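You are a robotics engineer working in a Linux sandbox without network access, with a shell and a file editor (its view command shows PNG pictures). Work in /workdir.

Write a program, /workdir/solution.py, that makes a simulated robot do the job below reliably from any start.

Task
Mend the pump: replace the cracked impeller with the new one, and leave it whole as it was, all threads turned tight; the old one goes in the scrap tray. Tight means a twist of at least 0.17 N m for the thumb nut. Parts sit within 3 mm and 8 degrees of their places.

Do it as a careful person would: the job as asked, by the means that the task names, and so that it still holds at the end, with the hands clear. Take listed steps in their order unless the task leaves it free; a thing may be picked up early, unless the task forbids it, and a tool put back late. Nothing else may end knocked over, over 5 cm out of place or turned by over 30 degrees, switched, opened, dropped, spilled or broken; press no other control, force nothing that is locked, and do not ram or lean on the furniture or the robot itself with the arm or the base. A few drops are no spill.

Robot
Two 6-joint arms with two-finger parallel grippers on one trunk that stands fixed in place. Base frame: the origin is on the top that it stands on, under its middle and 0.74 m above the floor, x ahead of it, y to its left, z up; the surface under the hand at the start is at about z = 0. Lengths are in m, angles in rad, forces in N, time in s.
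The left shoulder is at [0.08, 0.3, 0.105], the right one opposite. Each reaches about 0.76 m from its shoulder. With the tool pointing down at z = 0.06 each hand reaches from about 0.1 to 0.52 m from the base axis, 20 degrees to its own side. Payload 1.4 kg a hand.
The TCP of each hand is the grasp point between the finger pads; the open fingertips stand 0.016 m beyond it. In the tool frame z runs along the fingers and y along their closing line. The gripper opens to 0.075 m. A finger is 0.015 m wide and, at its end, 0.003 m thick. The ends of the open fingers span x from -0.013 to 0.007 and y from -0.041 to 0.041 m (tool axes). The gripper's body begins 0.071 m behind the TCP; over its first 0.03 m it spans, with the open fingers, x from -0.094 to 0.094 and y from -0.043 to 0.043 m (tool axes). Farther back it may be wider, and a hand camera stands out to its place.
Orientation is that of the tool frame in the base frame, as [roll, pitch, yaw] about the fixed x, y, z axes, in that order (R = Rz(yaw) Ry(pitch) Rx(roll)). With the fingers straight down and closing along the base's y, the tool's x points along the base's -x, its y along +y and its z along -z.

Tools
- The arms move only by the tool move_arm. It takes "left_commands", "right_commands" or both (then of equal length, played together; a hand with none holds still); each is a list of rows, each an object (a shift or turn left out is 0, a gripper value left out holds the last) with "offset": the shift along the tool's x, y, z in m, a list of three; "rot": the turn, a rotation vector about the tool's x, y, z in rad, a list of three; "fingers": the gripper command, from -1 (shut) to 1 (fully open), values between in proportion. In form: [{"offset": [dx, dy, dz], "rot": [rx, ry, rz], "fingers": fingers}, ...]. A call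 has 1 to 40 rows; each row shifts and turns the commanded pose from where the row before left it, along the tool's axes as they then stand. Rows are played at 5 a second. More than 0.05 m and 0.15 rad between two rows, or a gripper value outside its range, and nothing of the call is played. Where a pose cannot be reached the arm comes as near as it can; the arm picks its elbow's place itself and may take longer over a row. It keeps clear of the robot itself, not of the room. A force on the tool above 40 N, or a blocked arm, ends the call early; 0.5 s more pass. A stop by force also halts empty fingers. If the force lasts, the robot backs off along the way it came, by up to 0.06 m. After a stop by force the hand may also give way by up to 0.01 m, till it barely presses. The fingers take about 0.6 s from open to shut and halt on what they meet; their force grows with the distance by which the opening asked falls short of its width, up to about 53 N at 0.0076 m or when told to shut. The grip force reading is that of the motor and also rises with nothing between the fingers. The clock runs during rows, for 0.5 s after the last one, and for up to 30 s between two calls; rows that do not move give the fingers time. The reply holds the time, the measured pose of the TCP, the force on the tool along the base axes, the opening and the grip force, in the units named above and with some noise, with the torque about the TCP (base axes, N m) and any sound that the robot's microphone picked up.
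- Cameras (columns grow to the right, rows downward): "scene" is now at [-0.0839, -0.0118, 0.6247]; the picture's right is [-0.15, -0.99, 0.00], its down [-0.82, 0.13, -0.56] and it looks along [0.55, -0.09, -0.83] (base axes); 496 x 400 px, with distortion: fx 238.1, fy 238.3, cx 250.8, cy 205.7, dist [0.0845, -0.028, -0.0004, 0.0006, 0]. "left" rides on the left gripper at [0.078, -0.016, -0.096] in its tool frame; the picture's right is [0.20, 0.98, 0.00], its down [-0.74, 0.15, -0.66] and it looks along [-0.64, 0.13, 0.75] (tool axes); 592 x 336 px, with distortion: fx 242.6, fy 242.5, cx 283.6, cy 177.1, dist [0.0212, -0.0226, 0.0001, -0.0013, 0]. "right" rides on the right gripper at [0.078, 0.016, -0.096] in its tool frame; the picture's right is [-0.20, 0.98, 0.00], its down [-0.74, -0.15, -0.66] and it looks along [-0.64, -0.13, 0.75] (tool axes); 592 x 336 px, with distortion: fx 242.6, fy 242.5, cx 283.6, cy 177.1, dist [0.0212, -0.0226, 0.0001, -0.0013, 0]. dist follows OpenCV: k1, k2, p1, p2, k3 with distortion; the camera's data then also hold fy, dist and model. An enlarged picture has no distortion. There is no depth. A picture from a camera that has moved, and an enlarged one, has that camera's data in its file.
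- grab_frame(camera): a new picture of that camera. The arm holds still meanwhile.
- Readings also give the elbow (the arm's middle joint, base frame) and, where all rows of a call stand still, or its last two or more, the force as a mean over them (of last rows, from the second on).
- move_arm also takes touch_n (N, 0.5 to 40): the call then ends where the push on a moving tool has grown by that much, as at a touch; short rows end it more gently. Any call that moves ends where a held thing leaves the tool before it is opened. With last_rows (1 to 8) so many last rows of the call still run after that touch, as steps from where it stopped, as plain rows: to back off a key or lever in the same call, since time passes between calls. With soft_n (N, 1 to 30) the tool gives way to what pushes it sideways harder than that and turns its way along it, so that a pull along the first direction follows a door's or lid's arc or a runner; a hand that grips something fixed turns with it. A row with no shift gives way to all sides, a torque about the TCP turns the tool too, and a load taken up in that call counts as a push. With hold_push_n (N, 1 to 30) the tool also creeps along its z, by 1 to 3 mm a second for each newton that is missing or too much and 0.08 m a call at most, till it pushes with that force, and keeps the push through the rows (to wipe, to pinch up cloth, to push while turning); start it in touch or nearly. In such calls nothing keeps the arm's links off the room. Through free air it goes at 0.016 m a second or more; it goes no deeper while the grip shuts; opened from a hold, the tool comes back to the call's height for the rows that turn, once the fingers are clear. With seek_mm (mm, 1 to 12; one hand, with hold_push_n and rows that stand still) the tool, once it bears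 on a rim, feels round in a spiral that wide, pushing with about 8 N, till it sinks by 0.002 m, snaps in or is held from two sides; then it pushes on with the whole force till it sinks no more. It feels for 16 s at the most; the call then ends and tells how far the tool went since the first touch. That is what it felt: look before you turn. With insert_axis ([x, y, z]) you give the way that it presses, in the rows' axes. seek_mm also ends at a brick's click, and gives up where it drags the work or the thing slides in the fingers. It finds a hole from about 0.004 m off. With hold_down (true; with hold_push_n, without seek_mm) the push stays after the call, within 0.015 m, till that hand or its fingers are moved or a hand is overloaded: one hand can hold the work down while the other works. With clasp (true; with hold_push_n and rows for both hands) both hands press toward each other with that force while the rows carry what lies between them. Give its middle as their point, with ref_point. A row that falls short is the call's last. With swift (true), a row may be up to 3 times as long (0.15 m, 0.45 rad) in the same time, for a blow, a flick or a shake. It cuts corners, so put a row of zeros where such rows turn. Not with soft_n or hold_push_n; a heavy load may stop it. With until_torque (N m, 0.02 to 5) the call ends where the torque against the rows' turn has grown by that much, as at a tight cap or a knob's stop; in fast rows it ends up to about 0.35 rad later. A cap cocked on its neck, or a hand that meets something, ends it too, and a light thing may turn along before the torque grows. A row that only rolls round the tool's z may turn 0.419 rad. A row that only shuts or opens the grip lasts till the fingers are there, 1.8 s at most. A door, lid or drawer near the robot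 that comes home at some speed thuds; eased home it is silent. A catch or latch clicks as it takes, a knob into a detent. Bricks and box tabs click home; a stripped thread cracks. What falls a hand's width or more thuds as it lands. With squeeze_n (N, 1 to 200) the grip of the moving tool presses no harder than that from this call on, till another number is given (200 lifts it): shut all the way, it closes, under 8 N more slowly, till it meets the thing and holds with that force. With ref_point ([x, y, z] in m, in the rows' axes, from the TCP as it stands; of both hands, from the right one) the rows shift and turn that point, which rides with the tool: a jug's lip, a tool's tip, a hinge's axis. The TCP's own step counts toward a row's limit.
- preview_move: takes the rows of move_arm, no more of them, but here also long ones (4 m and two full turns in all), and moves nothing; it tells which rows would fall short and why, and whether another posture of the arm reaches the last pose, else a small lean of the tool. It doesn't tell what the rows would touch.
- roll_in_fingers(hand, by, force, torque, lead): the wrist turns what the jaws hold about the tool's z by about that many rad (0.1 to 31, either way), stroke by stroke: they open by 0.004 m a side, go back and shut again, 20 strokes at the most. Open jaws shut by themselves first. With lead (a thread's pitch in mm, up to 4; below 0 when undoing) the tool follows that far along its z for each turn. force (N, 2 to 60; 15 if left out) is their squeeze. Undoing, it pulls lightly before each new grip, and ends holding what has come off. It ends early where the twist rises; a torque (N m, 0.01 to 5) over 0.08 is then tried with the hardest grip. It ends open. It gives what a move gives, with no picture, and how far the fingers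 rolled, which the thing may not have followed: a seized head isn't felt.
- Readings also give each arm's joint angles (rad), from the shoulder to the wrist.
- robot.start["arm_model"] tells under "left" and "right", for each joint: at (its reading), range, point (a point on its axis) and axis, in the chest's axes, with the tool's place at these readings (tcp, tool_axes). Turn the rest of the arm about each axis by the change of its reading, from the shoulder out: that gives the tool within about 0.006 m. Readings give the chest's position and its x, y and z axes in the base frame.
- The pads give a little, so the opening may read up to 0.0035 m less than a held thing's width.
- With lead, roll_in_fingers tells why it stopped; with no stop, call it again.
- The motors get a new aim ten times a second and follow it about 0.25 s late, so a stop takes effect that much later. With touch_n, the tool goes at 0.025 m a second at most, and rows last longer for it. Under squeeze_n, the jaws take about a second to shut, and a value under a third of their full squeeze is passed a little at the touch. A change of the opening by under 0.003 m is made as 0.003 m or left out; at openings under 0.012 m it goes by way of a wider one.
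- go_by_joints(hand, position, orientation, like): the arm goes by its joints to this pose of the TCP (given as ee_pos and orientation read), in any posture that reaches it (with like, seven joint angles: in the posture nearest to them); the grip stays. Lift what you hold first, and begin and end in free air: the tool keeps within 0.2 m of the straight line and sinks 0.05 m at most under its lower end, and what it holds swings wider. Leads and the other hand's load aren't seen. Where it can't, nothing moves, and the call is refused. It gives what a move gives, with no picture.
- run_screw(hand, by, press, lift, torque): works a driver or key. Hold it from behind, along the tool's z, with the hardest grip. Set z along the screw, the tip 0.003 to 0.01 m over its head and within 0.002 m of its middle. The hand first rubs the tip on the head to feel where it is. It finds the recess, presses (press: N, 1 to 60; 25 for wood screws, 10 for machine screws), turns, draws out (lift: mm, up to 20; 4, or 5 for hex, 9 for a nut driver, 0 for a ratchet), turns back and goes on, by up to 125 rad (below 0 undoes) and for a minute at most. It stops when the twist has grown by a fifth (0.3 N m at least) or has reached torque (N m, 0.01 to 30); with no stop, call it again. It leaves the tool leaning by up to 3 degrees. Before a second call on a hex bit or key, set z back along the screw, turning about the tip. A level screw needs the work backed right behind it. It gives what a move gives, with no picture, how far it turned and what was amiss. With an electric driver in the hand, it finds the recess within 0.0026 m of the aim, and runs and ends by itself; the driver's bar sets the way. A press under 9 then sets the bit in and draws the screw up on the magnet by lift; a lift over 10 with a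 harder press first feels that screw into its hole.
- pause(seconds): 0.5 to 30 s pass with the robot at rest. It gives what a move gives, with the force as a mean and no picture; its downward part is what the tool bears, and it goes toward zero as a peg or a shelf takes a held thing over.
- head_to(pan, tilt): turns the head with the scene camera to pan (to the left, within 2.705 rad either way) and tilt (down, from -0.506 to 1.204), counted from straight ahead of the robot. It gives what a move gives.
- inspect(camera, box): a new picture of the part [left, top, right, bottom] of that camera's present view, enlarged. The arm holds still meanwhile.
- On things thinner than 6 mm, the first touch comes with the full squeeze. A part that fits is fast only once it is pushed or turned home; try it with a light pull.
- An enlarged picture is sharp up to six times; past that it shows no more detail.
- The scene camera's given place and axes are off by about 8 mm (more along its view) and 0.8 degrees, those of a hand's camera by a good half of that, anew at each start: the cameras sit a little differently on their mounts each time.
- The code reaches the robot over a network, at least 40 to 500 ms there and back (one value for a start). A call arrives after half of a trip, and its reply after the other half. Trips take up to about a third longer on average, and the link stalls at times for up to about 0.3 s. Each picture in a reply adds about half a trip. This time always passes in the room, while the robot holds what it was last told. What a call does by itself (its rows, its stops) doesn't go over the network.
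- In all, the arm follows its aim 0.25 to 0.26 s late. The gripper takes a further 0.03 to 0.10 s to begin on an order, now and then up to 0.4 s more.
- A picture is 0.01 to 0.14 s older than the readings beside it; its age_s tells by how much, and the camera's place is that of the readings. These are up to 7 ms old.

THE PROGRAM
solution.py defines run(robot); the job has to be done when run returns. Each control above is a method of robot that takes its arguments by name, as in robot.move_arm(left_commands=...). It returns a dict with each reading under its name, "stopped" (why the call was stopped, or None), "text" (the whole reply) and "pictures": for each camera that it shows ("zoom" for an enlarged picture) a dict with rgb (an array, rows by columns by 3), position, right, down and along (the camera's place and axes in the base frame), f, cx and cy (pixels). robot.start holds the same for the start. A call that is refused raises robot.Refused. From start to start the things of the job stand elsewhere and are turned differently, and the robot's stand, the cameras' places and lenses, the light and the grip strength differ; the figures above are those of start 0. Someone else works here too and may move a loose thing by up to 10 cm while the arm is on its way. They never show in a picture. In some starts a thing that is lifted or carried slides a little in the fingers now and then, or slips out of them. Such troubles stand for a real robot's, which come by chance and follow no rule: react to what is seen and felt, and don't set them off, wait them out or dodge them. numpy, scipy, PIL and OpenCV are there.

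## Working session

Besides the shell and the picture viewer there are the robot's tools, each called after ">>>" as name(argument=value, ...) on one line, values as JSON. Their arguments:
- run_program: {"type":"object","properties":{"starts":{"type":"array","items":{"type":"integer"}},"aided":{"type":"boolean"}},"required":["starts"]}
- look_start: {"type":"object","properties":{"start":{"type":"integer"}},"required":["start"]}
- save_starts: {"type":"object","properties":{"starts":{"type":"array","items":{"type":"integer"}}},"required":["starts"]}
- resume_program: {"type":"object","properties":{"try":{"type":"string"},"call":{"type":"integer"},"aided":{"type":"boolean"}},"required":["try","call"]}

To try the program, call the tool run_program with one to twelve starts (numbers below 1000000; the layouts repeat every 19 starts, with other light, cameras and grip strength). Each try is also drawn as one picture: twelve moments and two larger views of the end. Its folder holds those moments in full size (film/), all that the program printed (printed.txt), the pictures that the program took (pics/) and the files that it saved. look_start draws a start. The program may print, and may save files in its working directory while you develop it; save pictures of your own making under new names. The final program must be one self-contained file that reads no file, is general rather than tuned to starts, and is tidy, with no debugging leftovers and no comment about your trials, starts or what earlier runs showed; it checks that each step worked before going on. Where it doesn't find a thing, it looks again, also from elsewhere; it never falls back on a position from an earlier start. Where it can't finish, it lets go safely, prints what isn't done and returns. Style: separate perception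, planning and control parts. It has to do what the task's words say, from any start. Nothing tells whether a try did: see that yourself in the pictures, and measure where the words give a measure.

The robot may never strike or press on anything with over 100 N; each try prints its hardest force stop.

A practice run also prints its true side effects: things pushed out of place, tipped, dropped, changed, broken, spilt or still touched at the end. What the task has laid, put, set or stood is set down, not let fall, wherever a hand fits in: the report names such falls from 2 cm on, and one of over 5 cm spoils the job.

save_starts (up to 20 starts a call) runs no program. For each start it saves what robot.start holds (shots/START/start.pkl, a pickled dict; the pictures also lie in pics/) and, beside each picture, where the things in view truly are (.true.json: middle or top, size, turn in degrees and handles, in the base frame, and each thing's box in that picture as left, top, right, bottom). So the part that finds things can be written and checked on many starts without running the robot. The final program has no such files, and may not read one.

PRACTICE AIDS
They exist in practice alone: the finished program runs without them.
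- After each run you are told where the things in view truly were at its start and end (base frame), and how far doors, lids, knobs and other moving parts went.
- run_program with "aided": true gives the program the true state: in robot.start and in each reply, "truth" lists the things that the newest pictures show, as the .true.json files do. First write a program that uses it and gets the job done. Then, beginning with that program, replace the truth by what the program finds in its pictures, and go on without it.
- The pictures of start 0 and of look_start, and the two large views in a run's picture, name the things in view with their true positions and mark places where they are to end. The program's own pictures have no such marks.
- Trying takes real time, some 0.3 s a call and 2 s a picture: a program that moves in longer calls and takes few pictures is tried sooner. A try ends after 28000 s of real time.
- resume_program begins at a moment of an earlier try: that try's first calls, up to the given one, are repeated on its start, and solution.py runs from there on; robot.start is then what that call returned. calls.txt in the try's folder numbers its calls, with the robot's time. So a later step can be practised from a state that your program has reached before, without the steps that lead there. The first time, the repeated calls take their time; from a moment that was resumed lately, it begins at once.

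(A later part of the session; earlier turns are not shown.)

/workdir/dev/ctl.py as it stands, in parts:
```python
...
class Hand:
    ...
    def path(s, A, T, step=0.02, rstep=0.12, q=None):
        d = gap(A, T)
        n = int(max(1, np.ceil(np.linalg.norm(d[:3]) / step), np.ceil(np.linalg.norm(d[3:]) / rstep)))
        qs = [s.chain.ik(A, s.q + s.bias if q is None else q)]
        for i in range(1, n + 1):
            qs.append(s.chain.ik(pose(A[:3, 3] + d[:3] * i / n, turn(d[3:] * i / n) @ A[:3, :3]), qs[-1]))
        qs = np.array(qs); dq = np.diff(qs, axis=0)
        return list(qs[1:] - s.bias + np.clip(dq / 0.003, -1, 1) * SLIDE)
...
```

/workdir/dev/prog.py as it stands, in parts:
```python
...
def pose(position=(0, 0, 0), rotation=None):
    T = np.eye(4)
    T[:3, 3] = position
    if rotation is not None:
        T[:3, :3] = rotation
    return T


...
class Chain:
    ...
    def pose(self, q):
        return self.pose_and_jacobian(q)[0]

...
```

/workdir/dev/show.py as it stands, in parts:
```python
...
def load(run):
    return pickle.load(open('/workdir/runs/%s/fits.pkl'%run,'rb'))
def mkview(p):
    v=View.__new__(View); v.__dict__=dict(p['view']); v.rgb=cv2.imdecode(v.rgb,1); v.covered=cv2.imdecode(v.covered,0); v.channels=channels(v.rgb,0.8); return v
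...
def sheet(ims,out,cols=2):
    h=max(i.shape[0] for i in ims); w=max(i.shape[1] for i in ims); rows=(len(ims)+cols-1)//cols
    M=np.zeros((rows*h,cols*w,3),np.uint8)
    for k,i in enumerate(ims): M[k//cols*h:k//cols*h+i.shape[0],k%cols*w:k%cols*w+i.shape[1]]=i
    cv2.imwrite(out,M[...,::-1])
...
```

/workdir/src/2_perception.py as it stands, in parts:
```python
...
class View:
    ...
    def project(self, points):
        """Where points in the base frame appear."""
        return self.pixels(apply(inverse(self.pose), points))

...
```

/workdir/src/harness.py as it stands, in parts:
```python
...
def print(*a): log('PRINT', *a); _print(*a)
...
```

```bash
cd /workdir && cat lg.sh; for s in 0 10; do echo "--- $s"; grep -n "=== STEP" runs/029_start$s/log.txt | tail -2; awk '/=== STEP 7/,0' runs/029_start$s/log.txt | grep -v "^      T" | cut -c1-170 | sed -n 12,48p; done
```

```text
#!/bin/bash
# lg.sh run from to : compact log (L=1 keeps the lag)
sed -n "${2:-1},${3:-99999}p" runs/$1/log.txt | sed -E 's/<<module>//; s/<_run_code//; s/ bias .*//; s/  +/ /g; s/\[ /[/g; s/,//g; s/^([0-9]+ [0-9]+ . [a-z_]+<[a-z_]+)<[a-z_]+/\1/' | if [ -z "$L" ]; then sed -E 's/lag \[[^]]*\] //'; else cat; fi | cut -c1-${W:-190}
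--- 0
442:=== STEP 7 put the cover on
646:    log('=== STEP', k, name); job.carry_out(step, *args); checkpoint(job, k)
287 465 r travel<mate<install [331.4 -19.2 125.9] [-0.1 1.4] roll 0.89 lag [ -1   8 -18  17   1  -3] f [-0.2, -0.3, -2.9] mz -0.03 w 0.0252 part [331.4 -19.3 101.7]
   fit 60 sight_pump<hover<mate 0.95 189 at [339.5 -52.2 0.5] by [3.1 -2.8 0.5] [-0.2 -0.3 -0.2] 0.0s
   corrected [-2.6 2.3 -0.4] [0.2 0.3 0.2] bias [0.1 0.2 -0.3 -1.5 1.5 -1.0] [-2.5 0.7] [0.0]
   fit 61 regard_grip<hover<mate 0.83 130 at [328.7 -16.5 100.4] by [-0.0 0.4 -0.9] [0.1 -0.1 0.3] 0.0s
   fit 62 regard_grip<hover<mate 0.83 130 at [328.7 -16.5 100.4] by [0.0 -0.0 0.0] [-0.0 0.0 -0.2] 0.0s
289 468 r move<hover<mate [335.7 -50.1 117.9] [0.0 1.0] roll 0.95 lag [ -4 -22  -5   2   3  -5] f [0.3, 0.9, -3.3] mz 0.0 w 0.0252 part [335.8 -50.0 92.7]
290 469 r settle<hover<mate [336.5 -48.8 117.7] [0.3 1.2] roll 0.94 lag [ -2 -13  -9   5   8  -2] f [-0.2, 1.4, -2.7] mz -0.05 w 0.0252 part [336.7 -48.6 92.6]
   fit 63 sight_pump<hover<mate 0.68 33 at [336.6 -49.1 1.2] by [0.2 0.3 1.2] [0.2 -0.0 -0.2] 0.0s
   fit 64 sight_pump<hover<mate 0.69 31 at [336.9 -48.8 2.5] by [0.5 0.6 2.5] [0.6 -0.0 -0.5] 0.1s
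   fit 65 sight_pump<hover<mate 0.70 33 at [336.9 -48.7 2.8] by [0.5 0.7 2.8] [0.7 -0.1 -0.6] 0.1s
PRINT the pump was not recognised from the hand; trying again
295 475 r travel<carry_over<set_down [423.0 -227.8 46.9] [1.0 -0.1] roll 0.01 lag [-2 -2  6  3 -8  2] f [0.1, 0.0, -2.7] mz 0.03 w 0.0252 part [423.2 -228.0 21.8]
   fit 66 regard_grip<set_down<put_aside 0.84 150 at [422.6 -228.0 22.6] by [-0.5 -0.0 0.8] [0.0 0.1 -0.1] 0.1s
   fit 67 regard_grip<set_down<put_aside 0.84 150 at [422.6 -228.0 22.6] by [-0.0 -0.0 0.0] [0.0 0.0 -0.2] 0.0s
297 477 r move<set_down<put_aside [419.7 -224.5 25.5] [0.1 0.5] roll 0.00 lag [  3 -25  -6  11  -5  -1] f [4.0, -0.1, -3.1] mz 0.01 w 0.0252 part [419.0 -224.4 1.2]
298 478 r slide<set_down<put_aside [420.2 -225.9 24.2] [0.2 0.4] roll 0.00 lag [ 0 -7  7 -5  2  2] f [3.1, 1.9, 0.7] mz -0.02 w 0.0252 part [419.5 -225.8 -0.1]
299 479 r slide<set_down<put_aside [419.9 -225.0 23.8] [0.2 0.4] roll 0.00 lag [ 2 -3  9 -8  1 -1] f [0.9, 0.4, 2.2] mz 0.03 w 0.0252 part [419.2 -224.9 -0.5]
300 481 r slide<set_down<put_aside [420.2 -225.8 23.2] [0.3 0.4] roll 0.00 lag [  1  11  17 -20   0  -2] f [-0.4, -1.0, 4.9] mz -0.02 w 0.0252 part [419.5 -225.8 -1.1]
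301 481 r relax<slide<set_down [419.8 -225.8 24.1] [0.3 0.4] roll 0.00 lag [  0 -11  -8  11   0   0] f [2.1, 1.5, -1.9] mz -0.03 w 0.0252 part [419.1 -225.8 -0.2]
302 483 r let_go<release<set_down [419.9 -225.8 23.7] [0.3 0.3] roll 0.00 lag [-1 -1  0  1 -2 -1] f [-1.6, 0.2, 0.8] mz -0.01 w 0.0462
303 484 r move<release<set_down [418.3 -226.0 51.2] [-0.1 -0.0] roll 0.00 lag [ -2 -12 -13   5  -4  -2] f [0.9, 0.2, -1.4] mz 0.01 w 0.0462
   fit 68 regard<set_down<put_aside 0.76 183 at [419.0 -225.2 0.1] by [-0.1 0.6 0.3] [-0.2 0.1 -0.0] 0.1s
   fit 69 regard<set_down<put_aside 0.76 183 at [419.0 -225.1 0.1] by [-0.0 0.0 0.0] [-0.1 0.0 -0.1] 0.0s
306 487 r travel<pick_up<fetch [416.8 -225.9 60.6] [-0.6 -0.1] roll 0.00 lag [  3 -13 -17   6   1   5] f [-0.3, -0.6, -0.7] mz 0.01 w 0.0462
   fit 70 regard<pick_up<fetch 0.73 183 at [418.4 -224.8 0.8] by [-0.5 0.3 0.7] [0.0 -0.1 -0.1] 0.1s
   fit 71 regard<pick_up<fetch 0.72 183 at [418.5 -224.8 0.8] by [0.0 0.0 0.0] [-0.0 -0.0 -0.9] 0.0s
309 489 r travel<pick_up<fetch [419.7 -225.3 52.5] [0.3 0.0] roll 0.00 lag [  6   7  16 -11   1   5] f [0.3, 0.1, 1.6] mz 0.02 w 0.0462
   fit 72 regard<pick_up<fetch 0.77 184 at [419.2 -224.9 -0.6] by [0.8 -0.0 -1.4] [0.0 0.0 0.0] 0.1s
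   fit 73 regard<pick_up<fetch 0.77 184 at [419.2 -224.9 -0.6] by [0.0 0.0 -0.0] [0.0 0.0 -0.1] 0.0s
311 491 r move<grip<pick_up [419.4 -225.5 45.8] [0.3 0.0] roll 0.00 lag [ 4 16  4 -4 -1  3] f [-0.3, -0.1, 0.8] mz 0.03 w 0.0462
312 493 r move<grip<pick_up [419.3 -225.4 23.4] [0.3 0.0] roll 0.00 lag [ 4 15  1  0 -1  3] f [1.0, -0.5, 1.7] mz 0.02 w 0.0462
313 494 r shut<close_on<grip [419.7 -225.9 23.3] [0.3 0.1] roll 0.00 lag [2 0 0 1 0 0] f [2.0, -0.1, 1.1] mz 0.02 w 0.0252
314 496 r move<pick_up<fetch [417.8 -225.8 34.1] [-0.6 -0.1] roll -0.00 lag [ -1 -35 -16  15   0  -1] f [1.6, 0.2, -4.2] mz 0.03 w 0.0252 part [417.1 -226.0 10.2]
316 500 r travel<mate<install [330.3 -20.7 123.5] [-0.8 0.9] roll 0.88 lag [  1   2 -20  11   6  -2] f [-2.1, -3.5, -4.4] mz -0.02 w 0.0252 part [330.0 -20.8 99.6]
   fit 74 sight_pump<hover<mate 0.92 179 at [336.2 -49.9 0.2] by [-0.2 -0.6 0.2] [-0.1 -0.1 0.0] 0.0s
   corrected [0.4 0.3 -0.1] [0.1 0.1 -0.0] bias [0.1 0.2 -0.4 -1.5 1.4 -1.0] [-2.6 0.8] [0.0]
   fit 75 regard_grip<hover<mate 0.79 130 at [330.3 -19.9 98.5] by [-0.0 0.6 -1.0] [-0.1 -0.1 0.0] 0.0s
--- 10
449:=== STEP 7 put the cover on
649:    log('=== STEP', k, name); job.carry_out(step, *args); checkpoint(job, k)
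289 594 l travel<mate<install [330.9 32.6 124.1] [0.1 0.2] roll -0.89 lag [  0  -2 -15   9   7   1] f [-2.4, 2.8, -3.9] mz -0.02 w 0.0253 part [330.9 31.7 99.0]
   fit 58 sight_pump<hover<mate 0.92 153 at [333.9 58.8 0.6] by [-0.1 0.6 0.6] [0.1 -0.1 -0.0] 0.0s
   corrected [0.3 -0.4 -0.6] [-0.1 0.1 0.0] bias [0.1 0.0 0.2 -1.8 -0.9 -1.4] [-2.5 5.5] [0.3]
   fit 59 regard_grip<hover<mate 0.78 131 at [331.2 31.4 98.7] by [0.0 0.1 0.2] [0.1 -0.1 -0.1] 0.0s
   fit 60 regard_grip<hover<mate 0.78 131 at [331.2 31.4 98.7] by [-0.0 -0.0 -0.0] [-0.0 -0.0 -0.1] 0.0s
291 597 l move<hover<mate [334.3 59.1 117.3] [0.3 -0.2] roll -0.95 lag [ -5 -30   6  -2   9  -5] f [2.9, -3.0, -1.0] mz 0.02 w 0.0253 part [334.4 58.2 92.4]
   fit 61 sight_pump<hover<mate 0.57 24 at [335.0 58.6 1.5] by [1.0 0.3 1.5] [-0.1 -0.2 0.1] 0.0s
   fit 62 sight_pump<hover<mate 0.55 23 at [335.2 58.4 2.0] by [1.2 0.1 2.0] [-0.1 -0.4 0.3] 0.1s
   fit 63 sight_pump<hover<mate 0.59 24 at [335.5 57.9 2.2] by [1.4 -0.4 2.2] [-0.3 -0.5 0.7] 0.1s
PRINT the pump was not recognised from the hand; trying again
296 606 l travel<carry_over<set_down [330.5 243.8 44.1] [0.3 0.5] roll -0.01 lag [ 1  1 -8 13 -1  3] f [-1.1, -0.2, -3.6] mz 0.03 w 0.0253 part [331.5 243.8 19.3]
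   fit 64 regard_grip<set_down<put_aside 0.79 147 at [330.7 243.6 20.5] by [-0.8 -0.2 1.1] [-0.4 0.2 -0.1] 0.0s
   fit 65 regard_grip<set_down<put_aside 0.79 147 at [330.7 243.6 20.5] by [-0.0 0.0 0.0] [-0.0 -0.0 -0.1] 0.0s
298 609 l move<set_down<put_aside [329.6 240.2 26.8] [0.0 0.2] roll -0.00 lag [ 5  2 -6 14  3  9] f [0.4, 0.0, -1.5] mz -0.01 w 0.0253 part [329.7 239.9 3.1]
299 611 l slide<set_down<put_aside [329.6 240.5 23.1] [-0.3 0.4] roll 0.00 lag [ 1 -3  4  2  2  3] f [0.4, -0.1, -0.2] mz -0.02 w 0.0253 part [329.5 240.3 -0.6]
300 612 l slide<set_down<put_aside [329.9 240.3 22.9] [-0.2 0.4] roll 0.00 lag [ 1  0 12 -9 -1 -5] f [2.1, 0.6, 1.7] mz 0.01 w 0.0253 part [329.9 240.1 -0.8]
301 614 l slide<set_down<put_aside [329.9 240.4 22.5] [-0.1 0.3] roll 0.00 lag [  1  13  16 -20  -1  -3] f [2.1, -0.1, 5.8] mz 0.06 w 0.0253 part [329.9 240.2 -1.2]
302 615 l relax<slide<set_down [329.2 241.2 23.0] [-0.3 0.4] roll 0.00 lag [  3 -10  -6   8   0  -1] f [-1.5, 0.7, -2.7] mz 0.01 w 0.0253 part [329.1 241.0 -0.7]
303 617 l let_go<release<set_down [329.7 241.0 22.8] [-0.2 0.4] roll 0.00 lag [0 0 0 2 0 0] f [0.2, 0.7, -0.2] mz 0.01 w 0.0462
304 618 l move<release<set_down [328.1 241.0 50.2] [-0.3 0.1] roll 0.00 lag [  1  -6 -20  15   7   1] f [0.2, -1.0, -0.8] mz 0.02 w 0.0462
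   fit 66 regard<set_down<put_aside 0.73 182 at [329.3 241.3 -0.7] by [0.1 0.3 0.1] [0.1 0.6 0.1] 0.1s
   fit 67 regard<set_down<put_aside 0.73 182 at [329.2 241.3 -0.6] by [-0.0 0.0 0.1] [0.0 0.1 -0.2] 0.0s
307 623 l travel<pick_up<fetch [327.6 242.1 60.9] [-0.2 -0.0] roll -0.00 lag [ -2  -8 -18  10   1  -1] f [-0.2, -0.3, -1.0] mz 0.01 w 0.0462
   fit 68 regard<pick_up<fetch 0.75 183 at [328.5 242.0 -1.0] by [-0.8 0.7 -0.4] [-0.1 0.0 0.2] 0.1s
   fit 69 regard<pick_up<fetch 0.74 183 at [328.5 242.0 -1.0] by [-0.0 -0.0 0.0] [-0.0 0.0 0.6] 0.0s
310 627 l travel<pick_up<fetch [328.9 241.0 48.6] [-0.0 0.0] roll 0.00 lag [-4  9 10 -8  2  6] f [-0.3, 0.3, 2.2] mz -0.02 w 0.0462
   fit 70 regard<pick_up<fetch 0.78 183 at [329.9 241.0 -1.0] by [1.5 -0.9 0.0] [0.1 0.0 -0.3] 0.1s
   fit 71 regard<pick_up<fetch 0.78 183 at [330.0 241.0 -1.0] by [0.0 -0.0 -0.0] [0.1 0.0 0.6] 0.0s
312 629 l move<grip<pick_up [328.7 241.2 44.0] [-0.2 -0.1] roll 0.00 lag [-1 13  3 -7  1  2] f [0.1, -1.4, 0.8] mz -0.03 w 0.0462
313 631 l move<grip<pick_up [329.7 240.6 23.1] [-0.2 0.1] roll 0.00 lag [ -1  10   9 -10   3   0] f [-0.5, -0.1, 1.5] mz 0.01 w 0.0462
314 633 l shut<close_on<grip [329.6 240.8 23.1] [-0.3 0.1] roll 0.00 lag [ 1 -1  1 -2  0  1] f [0.0, -1.1, -0.4] mz -0.02 w 0.0253
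315 635 l move<pick_up<fetch [328.4 241.2 36.9] [-0.3 0.1] roll 0.00 lag [  0 -17 -23  25   0   0] f [0.4, 0.9, -3.8] mz 0.01 w 0.0253 part [328.6 241.2 12.8]
317 640 l travel<mate<install [328.9 28.4 123.3] [-0.6 -0.7] roll -0.88 lag [-1 -2 -9 10  4 -3] f [-0.8, 1.0, -2.4] mz 0.0 w 0.0253 part [328.6 27.7 99.3]
   fit 72 sight_pump<hover<mate 0.95 179 at [334.1 58.3 -0.1] by [0.1 -0.0 -0.1] [0.1 -0.0 0.0] 0.0s
   corrected [0.0 0.1 0.1] [-0.1 0.0 -0.0] bias [0.0 0.0 0.2 -1.9 -0.9 -1.5] [-2.4 5.3] [0.3]
   fit 73 regard_grip<hover<mate 0.71 129 at [328.6 27.6 98.3] by [0.1 -0.2 -1.1] [-0.3 -0.4 0.2] 0.0s
   fit 74 regard_grip<hover<mate 0.71 130 at [328.6 27.6 98.3] by [-0.0 -0.0 -0.0] [0.0 0.0 0.7] 0.0s
```

```bash
cd /workdir && cat dev/sh2.py | head -30; python dev/sh2.py 029_start0:60,63 029_start10:58,61
```

```text
import sys
sys.path.insert(0,'/workdir/dev')
from show import *
ims=[]
for a in sys.argv[1:]:
    run,ks=a.split(':'); P=load(run)
    for k in map(int,ks.split(',')):
        p=P[k]; v=mkview(p); sh=mkshape(p)
        ims.append(draw(v,sh,p['fit'],'%s %d %s %.2f'%(run,k,p['tag'][:16],p['support']),S=1.2))
sheet(ims,'/tmp/a.png',2)
```

View /tmp/a.png

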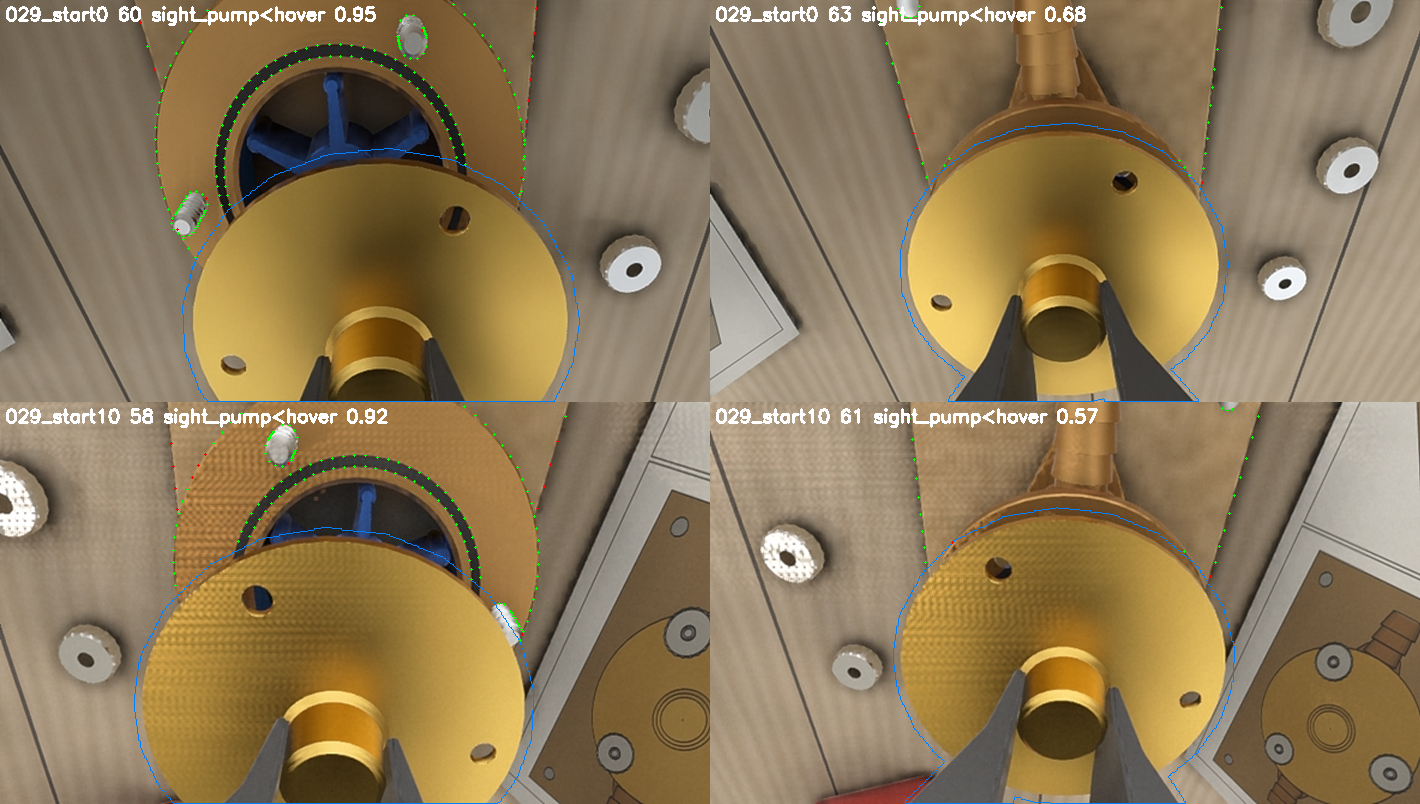

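```bash
cd /workdir && grep -l "slipped out" runs/*/log.txt; for f in $(grep -l "slipped out" runs/*/log.txt); do r=$(basename $(dirname $f)); n=$(grep -n "slipped out" $f | head -1 | cut -d: -f1); echo "--- $r"; W=230 ./lg.sh $r $((n-8)) $((n+2)); done
```

```text
runs/024_start18/log.txt
runs/029_start14/log.txt
runs/029_start5/log.txt
runs/029_start6/log.txt
runs/029_start8/log.txt
--- 024_start18
 ~~~~~~~~~^^^^^^^^^^^^^^^^^^^^^^^^^^^^^^^^^^^^^^^^^^^^^^^^^^^^
 File "solution.py" line 812 in slide
 self.play(list(np.linspace(self.command command 3)[1:]))
 ~~~~~~~~~^^^^^^^^^^^^^^^^^^^^^^^^^^^^^^^^^^^^^^^^^^^^^^^^^
 File "solution.py" line 1449 in play
 try: return _play(s *a **k)
 ~~~~~^^^^^^^^^^^^
 File "solution.py" line 755 in play
 raise Dropped(f"the {part.name} slipped out of the fingers")
<run_path>.Dropped: the cover slipped out of the fingers

--- 029_start14
111 218 r move<lifts_off [306.5 -10.2 115.9] [-0.1 -0.3] roll 2.00 f [-2.0 -3.4 -3.8] mz 0.01 w 0.0216 part [306.5 -10.4 90.2]
 T thumb nut (0.308 -0.011 0.101) 38.0 0
112 219 r slide<lifts_off [306.8 -9.2 120.8] [-0.0 -0.1] roll 2.00 f [-1.0 -0.5 -1.0] mz 0.03 w 0.0216 part [306.9 -9.3 95.0]
113 220 r relax<slide [305.8 -8.8 120.7] [0.0 -0.2] roll 2.00 f [1.1 0.3 -0.1] mz 0.01 w 0.0216 part [305.8 -8.9 94.9]
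 T thumb nut (0.22 0.035 0.011) -57.0 51
!! 115 move_arm stopped in row 14 (right hand): the held thing left the tool; the commanded pose is now the measured one stopped in row 14 (right hand): the held thing left the tool; the commanded pose is now the measured one
 T thumb nut (0.219 0.036 0.01) -57.0 52
116 227 r travel<carry_over [208.8 30.1 45.3] [0.4 0.5] roll -0.00 f [-0.4 1.5 0.1] mz -0.05 w 0.0
PRINT the thumb nut 2 slipped out of the fingers; trying again
117 228 r let_go<free_hands [209.0 30.0 45.3] [0.4 0.5] roll -0.00 f [-0.4 0.5 -0.7] mz -0.02 w 0.0341
118 230 r move<free_hands [208.5 28.8 68.3] [0.2 0.2] roll -0.00 f [0.5 0.0 -1.5] mz 0.03 w 0.0341
--- 029_start5
185 333 r slide<draw_out [284.5 -46.5 117.1] [-0.0 0.1] roll 0.00 f [-1.2 -1.5 -4.3] mz 0.03 w 0.0252 part [284.5 -46.4 92.4]
 T pump cover (0.28 -0.049 0.108) -90.0 0
186 334 r slide<draw_out [283.0 -47.8 120.6] [-0.2 -0.2] roll -0.00 f [-0.2 -1.0 -3.7] mz 0.01 w 0.0252 part [282.9 -47.8 95.9]
187 335 r relax<slide [283.1 -47.0 120.7] [-0.1 -0.1] roll 0.00 f [1.6 0.4 -3.6] mz 0.0 w 0.0252 part [283.1 -47.0 96.0]
 T pump cover (0.281 -0.048 0.108) -90.0 0
 T pump cover (0.28 -0.048 0.085) -91.0 0
!! 189 move_arm stopped in row 5 (right hand): the held thing left the tool; the commanded pose is now the measured one stopped in row 5 (right hand): the held thing left the tool; the commanded pose is now the measured one
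190 340 r travel<carry_over [308.5 -101.0 132.6] [0.2 0.1] roll -0.00 f [-0.5 0.8 -0.2] mz 0.02 w 0.0
PRINT the cover slipped out of the fingers; trying again
191 341 r let_go<free_hands [308.4 -101.0 132.6] [0.2 0.1] roll -0.00 f [-0.5 -0.3 0.1] mz -0.02 w 0.0341
192 342 r move<free_hands [308.5 -101.9 157.3] [0.3 0.1] roll 0.00 f [-1.4 -0.7 -1.4] mz -0.01 w 0.0341
--- 029_start6
 fit 108 regard<pick_up<fetch 0.81 64 at [212.2 45.0 1.0] by [0.6 0.9 0.1] [-0.0 0.1 0.0] 0.1s
431 735 l move<grip [211.7 44.5 24.8] [-0.1 -0.2] roll -1.14 f [-0.4 -0.4 0.8] mz -0.05 w 0.0426
432 737 l shut<close_on [211.4 44.3 25.0] [-0.1 -0.1] roll -1.14 f [0.4 0.0 -0.6] mz -0.04 w 0.0213
 T thumb nut (0.224 0.045 0.021) -137.0 0
433 738 l move<pick_up [211.0 45.5 37.8] [-0.2 0.1] roll -1.14 f [-1.8 1.7 -2.9] mz -0.04 w 0.0213 part [211.5 46.5 13.8]
 T thumb nut (0.225 0.044 0.008) -138.0 0
!! 435 move_arm stopped in row 7 (left hand): the held thing left the tool; the commanded pose is now the measured one stopped in row 7 (left hand): the held thing left the tool; the commanded pose is now the measured one
436 742 l travel<mate [222.4 38.2 131.9] [-0.1 -0.0] roll -0.84 f [0.1 0.4 -0.3] mz 0.01 w 0.0
PRINT the thumb nut 3 slipped out of the fingers; trying again
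437 743 l let_go<free_hands [222.3 38.1 131.9] [-0.1 -0.0] roll -0.84 f [0.5 -0.2 0.7] mz 0.0 w 0.0339
438 745 l move<free_hands [222.2 39.4 156.4] [-0.2 0.1] roll -0.84 f [-2.2 4.2 -2.9] mz 0.02 w 0.0339
--- 029_start8
 fit 177 sight_pump<take_from_pump<screw_on 0.64 210 at [326.4 51.6 -0.6] by [0.6 1.0 -0.6] [0.1 0.1 0.5] 0.0s
 corrected [-1.1 -0.6 0.6] [-0.1 -0.1 -0.5]
648 1208 l move<grip [304.8 15.8 112.9] [-0.1 0.1] roll 1.99 f [2.2 -2.0 1.1] mz -0.01 w 0.0338
649 1209 l move<grip [304.4 15.5 102.4] [-0.2 0.2] roll 2.00 f [0.3 -0.3 0.7] mz -0.02 w 0.0338
650 1210 l shut<close_on [304.5 15.5 102.5] [-0.1 0.1] roll 2.00 f [-0.7 -0.3 1.2] mz 0.01 w 0.0218
 T thumb nut (0.309 0.016 0.084) -24.0 0
!! 651 move_arm stopped in row 11 (left hand): the held thing left the tool; the commanded pose is now the measured one stopped in row 11 (left hand): the held thing left the tool; the commanded pose is now the measured one
652 1214 l wind<screw_on [296.4 2.4 102.3] [-1.7 -2.4] roll -1.69 f [-0.3 -0.3 -0.5] mz -0.04 w 0.0
PRINT the thumb nut 3 slipped out of the fingers; trying again
653 1216 l let_go<free_hands [296.2 -1.5 103.5] [-1.8 -3.3] roll -1.69 f [-0.8 2.3 -0.3] mz 0.02 w 0.034
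654 1217 l move<free_hands [295.7 -2.1 124.5] [-2.0 -3.0] roll -1.69 f [-0.6 -0.5 -1.6] mz 0.01 w 0.034
```

```bash
cd /workdir && ls runs/029_start6 runs/029_start14 | head -40; ls runs | tail -30; grep -c . runs/029_start14/calls.txt; sed -n 112,118p runs/029_start14/calls.txt | cut -c1-300
```

```text
runs/029_start14:
calls.txt
ck_0.pkl
ck_1.pkl
film
film.png
fits.pkl
log.txt
pics
printed.txt
solution.py

runs/029_start6:
calls.txt
ck_0.pkl
ck_1.pkl
ck_10.pkl
ck_11.pkl
ck_12.pkl
ck_13.pkl
ck_14.pkl
ck_2.pkl
ck_3.pkl
ck_4.pkl
ck_5.pkl
ck_6.pkl
ck_7.pkl
ck_8.pkl
ck_9.pkl
film
film.png
fits.pkl
log.txt
pics
printed.txt
solution.py
023_start18
023_start4
023_start5
023_start7
024_start11
024_start16
024_start18
024_start4
025_start16
026_start16
027_start1
027_start7
028_start1
028_start11
028_start16
028_start18
028_start4
028_start7
029_start0
029_start10
029_start12
029_start13
029_start14
029_start15
029_start2
029_start3
029_start5
029_start6
029_start8
029_start9
324
112 219.3 s move_arm
113 220.2 s move_arm
114 222.2 s go_by_joints
115 226.0 s move_arm
116 226.9 s go_by_joints
117 228.2 s move_arm
118 229.7 s move_arm
```

```bash
cd /workdir && n=$(grep -n "slipped out" runs/029_start14/log.txt | head -1 | cut -d: -f1); W=150 ./lg.sh 029_start14 $((n+3)) $((n+16)); ls runs/029_start14/pics | sed -n 1,200p | tr '\n' ' ' | cut -c1-1500; cat dev/show.py | head -40
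```

```text
 fit 25 spot<search 0.32 64 at [217.7 37.7 -10.4] by [5.0 2.2 -10.4] [-2.1 0.6 0.0] 0.1s
 fit 26 spot<search 0.37 64 at [258.4 15.6 26.3] by [-7.5 -5.6 11.3] [-0.8 -3.3 -0.0] 0.1s
 fit 27 spot<search 0.32 64 at [335.8 3.9 10.4] by [-12.0 -15.8 -4.6] [1.7 -0.7 -0.0] 0.1s
124 237 r travel<go_home [395.7 -295.1 125.2] [-1.1 0.4] roll -0.03 f [-1.3 1.0 -0.3] mz 0.03 w 0.0341
 fit 28 spot<search 0.27 64 at [212.0 35.6 -0.0] by [6.5 -1.3 -0.0] [-0.0 0.0 0.0] 0.1s
 fit 29 spot<search 0.23 64 at [266.1 27.9 15.0] by [1.7 -0.4 0.0] [0.0 0.0 -0.0] 0.1s
 fit 30 spot<search 0.25 64 at [363.6 29.4 15.0] by [24.4 2.5 0.0] [0.0 -0.0 -0.0] 0.1s
 fit 31 find_camera<meet_pump<lookouts 0.92 142 at [388.5 288.4 127.4] by [-8.1 -6.8 5.5] [0.1 -0.1 -0.2] 0.4s
131 244 l travel<meet_pump [300.7 -11.9 143.6] [-0.1 -0.0] roll 1.90 f [-1.4 0.7 -1.5] mz 0.02 w 0.0749
 fit 32 sight_pump<meet_pump<lookouts 0.81 211 at [326.7 -49.8 3.7] by [-0.1 -6.2 3.7] [-1.1 1.1 -0.4] 0.4s
 corrected [-2.7 3.4 -3.5] [1.1 -1.1 0.4]
 fit 33 sight_pump<meet_pump<lookouts 0.80 207 at [326.7 -43.6 -0.1] by [-0.1 0.0 -0.1] [0.0 0.1 0.0] 0.1s
 corrected [-0.1 -0.0 0.0] [-0.0 -0.1 -0.0]
135 249 l travel<lookouts [170.4 60.3 136.4] [-0.4 -0.1] roll -0.00 f [1.0 -1.0 2.0] mz 0.01 w 0.0749
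000_left.json 000_left.png 000_right.json 000_right.png 000_scene.json 000_scene.png 001_scene.json 001_scene.png 002_zoom.json 002_zoom.png 003_zoom.json 003_zoom.png 004_zoom.json 004_zoom.png 005_zoom.json 005_zoom.png 007_zoom.json 007_zoom.png 008_zoom.json 008_zoom.png 012_zoom.json 012_zoom.png 013_zoom.json 013_zoom.png 017_zoom.json 017_zoom.png 024_zoom.json 024_zoom.png 043_zoom.json 043_zoom.png 060_zoom.json 060_zoom.png 077_zoom.json 077_zoom.png 088_zoom.json 088_zoom.png 092_zoom.json 092_zoom.png 099_zoom.json 099_zoom.png 115_zoom.json 115_zoom.png 134_zoom.json 134_zoom.png 146_zoom.json 146_zoom.png 147_zoom.json 147_zoom.png 148_zoom.json 148_zoom.png 150_zoom.json 150_zoom.png 153_zoom.json 153_zoom.png 154_zoom.json 154_zoom.png 155_zoom.json 155_zoom.png 156_zoom.json 156_zoom.png 157_zoom.json 157_zoom.png 161_zoom.json 161_zoom.png 162_zoom.json 162_zoom.png 165_zoom.json 165_zoom.png 166_zoom.json 166_zoom.png 167_zoom.json 167_zoom.png 168_zoom.json 168_zoom.png 171_zoom.json 171_zoom.png 172_zoom.json 172_zoom.png 173_zoom.json 173_zoom.png 174_zoom.json 174_zoom.png 180_zoom.json 180_zoom.png 181_zoom.json 181_zoom.png 182_zoom.json 182_zoom.png 183_zoom.json 183_zoom.png 186_zoom.json 186_zoom.png 187_zoom.json 187_zoom.png 188_zoom.json 188_zoom.png 189_zoom.json 189_zoom.png 195_zoom.json 195_zoom.png 196_zoom.json 196_zoom.png 197_zoom.json 197_zoom.png 198_zoom.json 198_zoom.png 201_zoom.json 201_zoom.png 202_zoom.json 202_zoom.png 203_zoom.
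"""python dev/show.py run out idx... : draws the fits of a run"""
import sys,pickle
sys.path.insert(0,'/workdir/dev')
from prog import *
def load(run):
    return pickle.load(open('/workdir/runs/%s/fits.pkl'%run,'rb'))
def mkview(p):
    v=View.__new__(View); v.__dict__=dict(p['view']); v.rgb=cv2.imdecode(v.rgb,1); v.covered=cv2.imdecode(v.covered,0); v.channels=channels(v.rgb,0.8); return v
OLD=np.dtype([(n,EDGE[n]) for n in EDGE.names[:-1]])
def mkshape(p):
    if 'loose' in p: e=np.frombuffer(p['edges'],EDGE).copy()
    else:
        o=np.frombuffer(p['edges'],OLD); e=np.zeros(len(o),EDGE)
        for n in OLD.names: e[n]=o[n]
    return Shape([e],p['posts'],p['solids'])
def draw(v,shape,T,label='',S=2,guess=None):
    im=cv2.resize(v.rgb,None,fx=S,fy=S,interpolation=cv2.INTER_CUBIC)
    cs,_=cv2.findContours(cv2.resize(v.covered,None,fx=S,fy=S,interpolation=cv2.INTER_NEAREST),cv2.RETR_LIST,cv2.CHAIN_APPROX_NONE)
    cv2.drawContours(im,cs,-1,(0,128,255),1)
    if shape is not None:
        sh,px,n=shape.seen(v,inverse(v.pose)@T)
        if len(px):
            off,cl=nearest_edges(v,px,n,sh['sign'],2)
            for p,o,c in zip(px,off,cl): cv2.circle(im,tuple(np.round((p+.5)*S-.5).astype(int)),1,(0,255,0) if abs(o)<1 and c>.3 else (255,0,0),-1)
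    cv2.putText(im,label,(5,20),0,.6,(255,255,255),2)
    return im
def sheet(ims,out,cols=2):
    h=max(i.shape[0] for i in ims); w=max(i.shape[1] for i in ims); rows=(len(ims)+cols-1)//cols
    M=np.zeros((rows*h,cols*w,3),np.uint8)
    for k,i in enumerate(ims): M[k//cols*h:k//cols*h+i.shape[0],k%cols*w:k%cols*w+i.shape[1]]=i
    cv2.imwrite(out,M[...,::-1])
if __name__=='__main__':
    P=load(sys.argv[1]); ims=[]; idx=list(map(int,sys.argv[3:]))
    for k in idx:
        p=P[k]; v=mkview(p); sh=mkshape(p)
        if p['k'].get('squash'): sh=sh.mapped(squashing(*p['k']['squash']))
        ims.append(draw(v,sh,p['fit'],'%d %s %.2f'%(k,p['tag'],p['support']),S=1.5 if len(idx)<=4 else 1))
    sheet(ims,sys.argv[2],2 if len(idx)<=6 else 3)
```

```bash
cd /workdir && cat > /tmp/t.py <<'E'
import sys
sys.path.insert(0,'/workdir/dev')
from show import *
P=load('029_start14'); ims=[]
nut=np.array([.218,.0365,.01])
for k,p in enumerate(P):
    if k<25: continue
    v=mkview(p); px=v.project(nut)
    if (px>20).all() and (px<v.size-20).all():
        r=int(v.f*0.025/np.linalg.norm(v.pose[:3,3]-nut))
        c=cv2.getRectSubPix(v.rgb,(2*r,2*r),tuple(map(float,px)))
        c=cv2.resize(c,(280,280),interpolation=cv2.INTER_CUBIC); cv2.putText(c,'%d r%d'%(k,r),(5,20),0,.6,(255,255,0),2); ims.append(c)
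print(len(ims)); sheet(ims[:15],'/tmp/a.png',5)
E
python /tmp/t.py
```

```text
26
```

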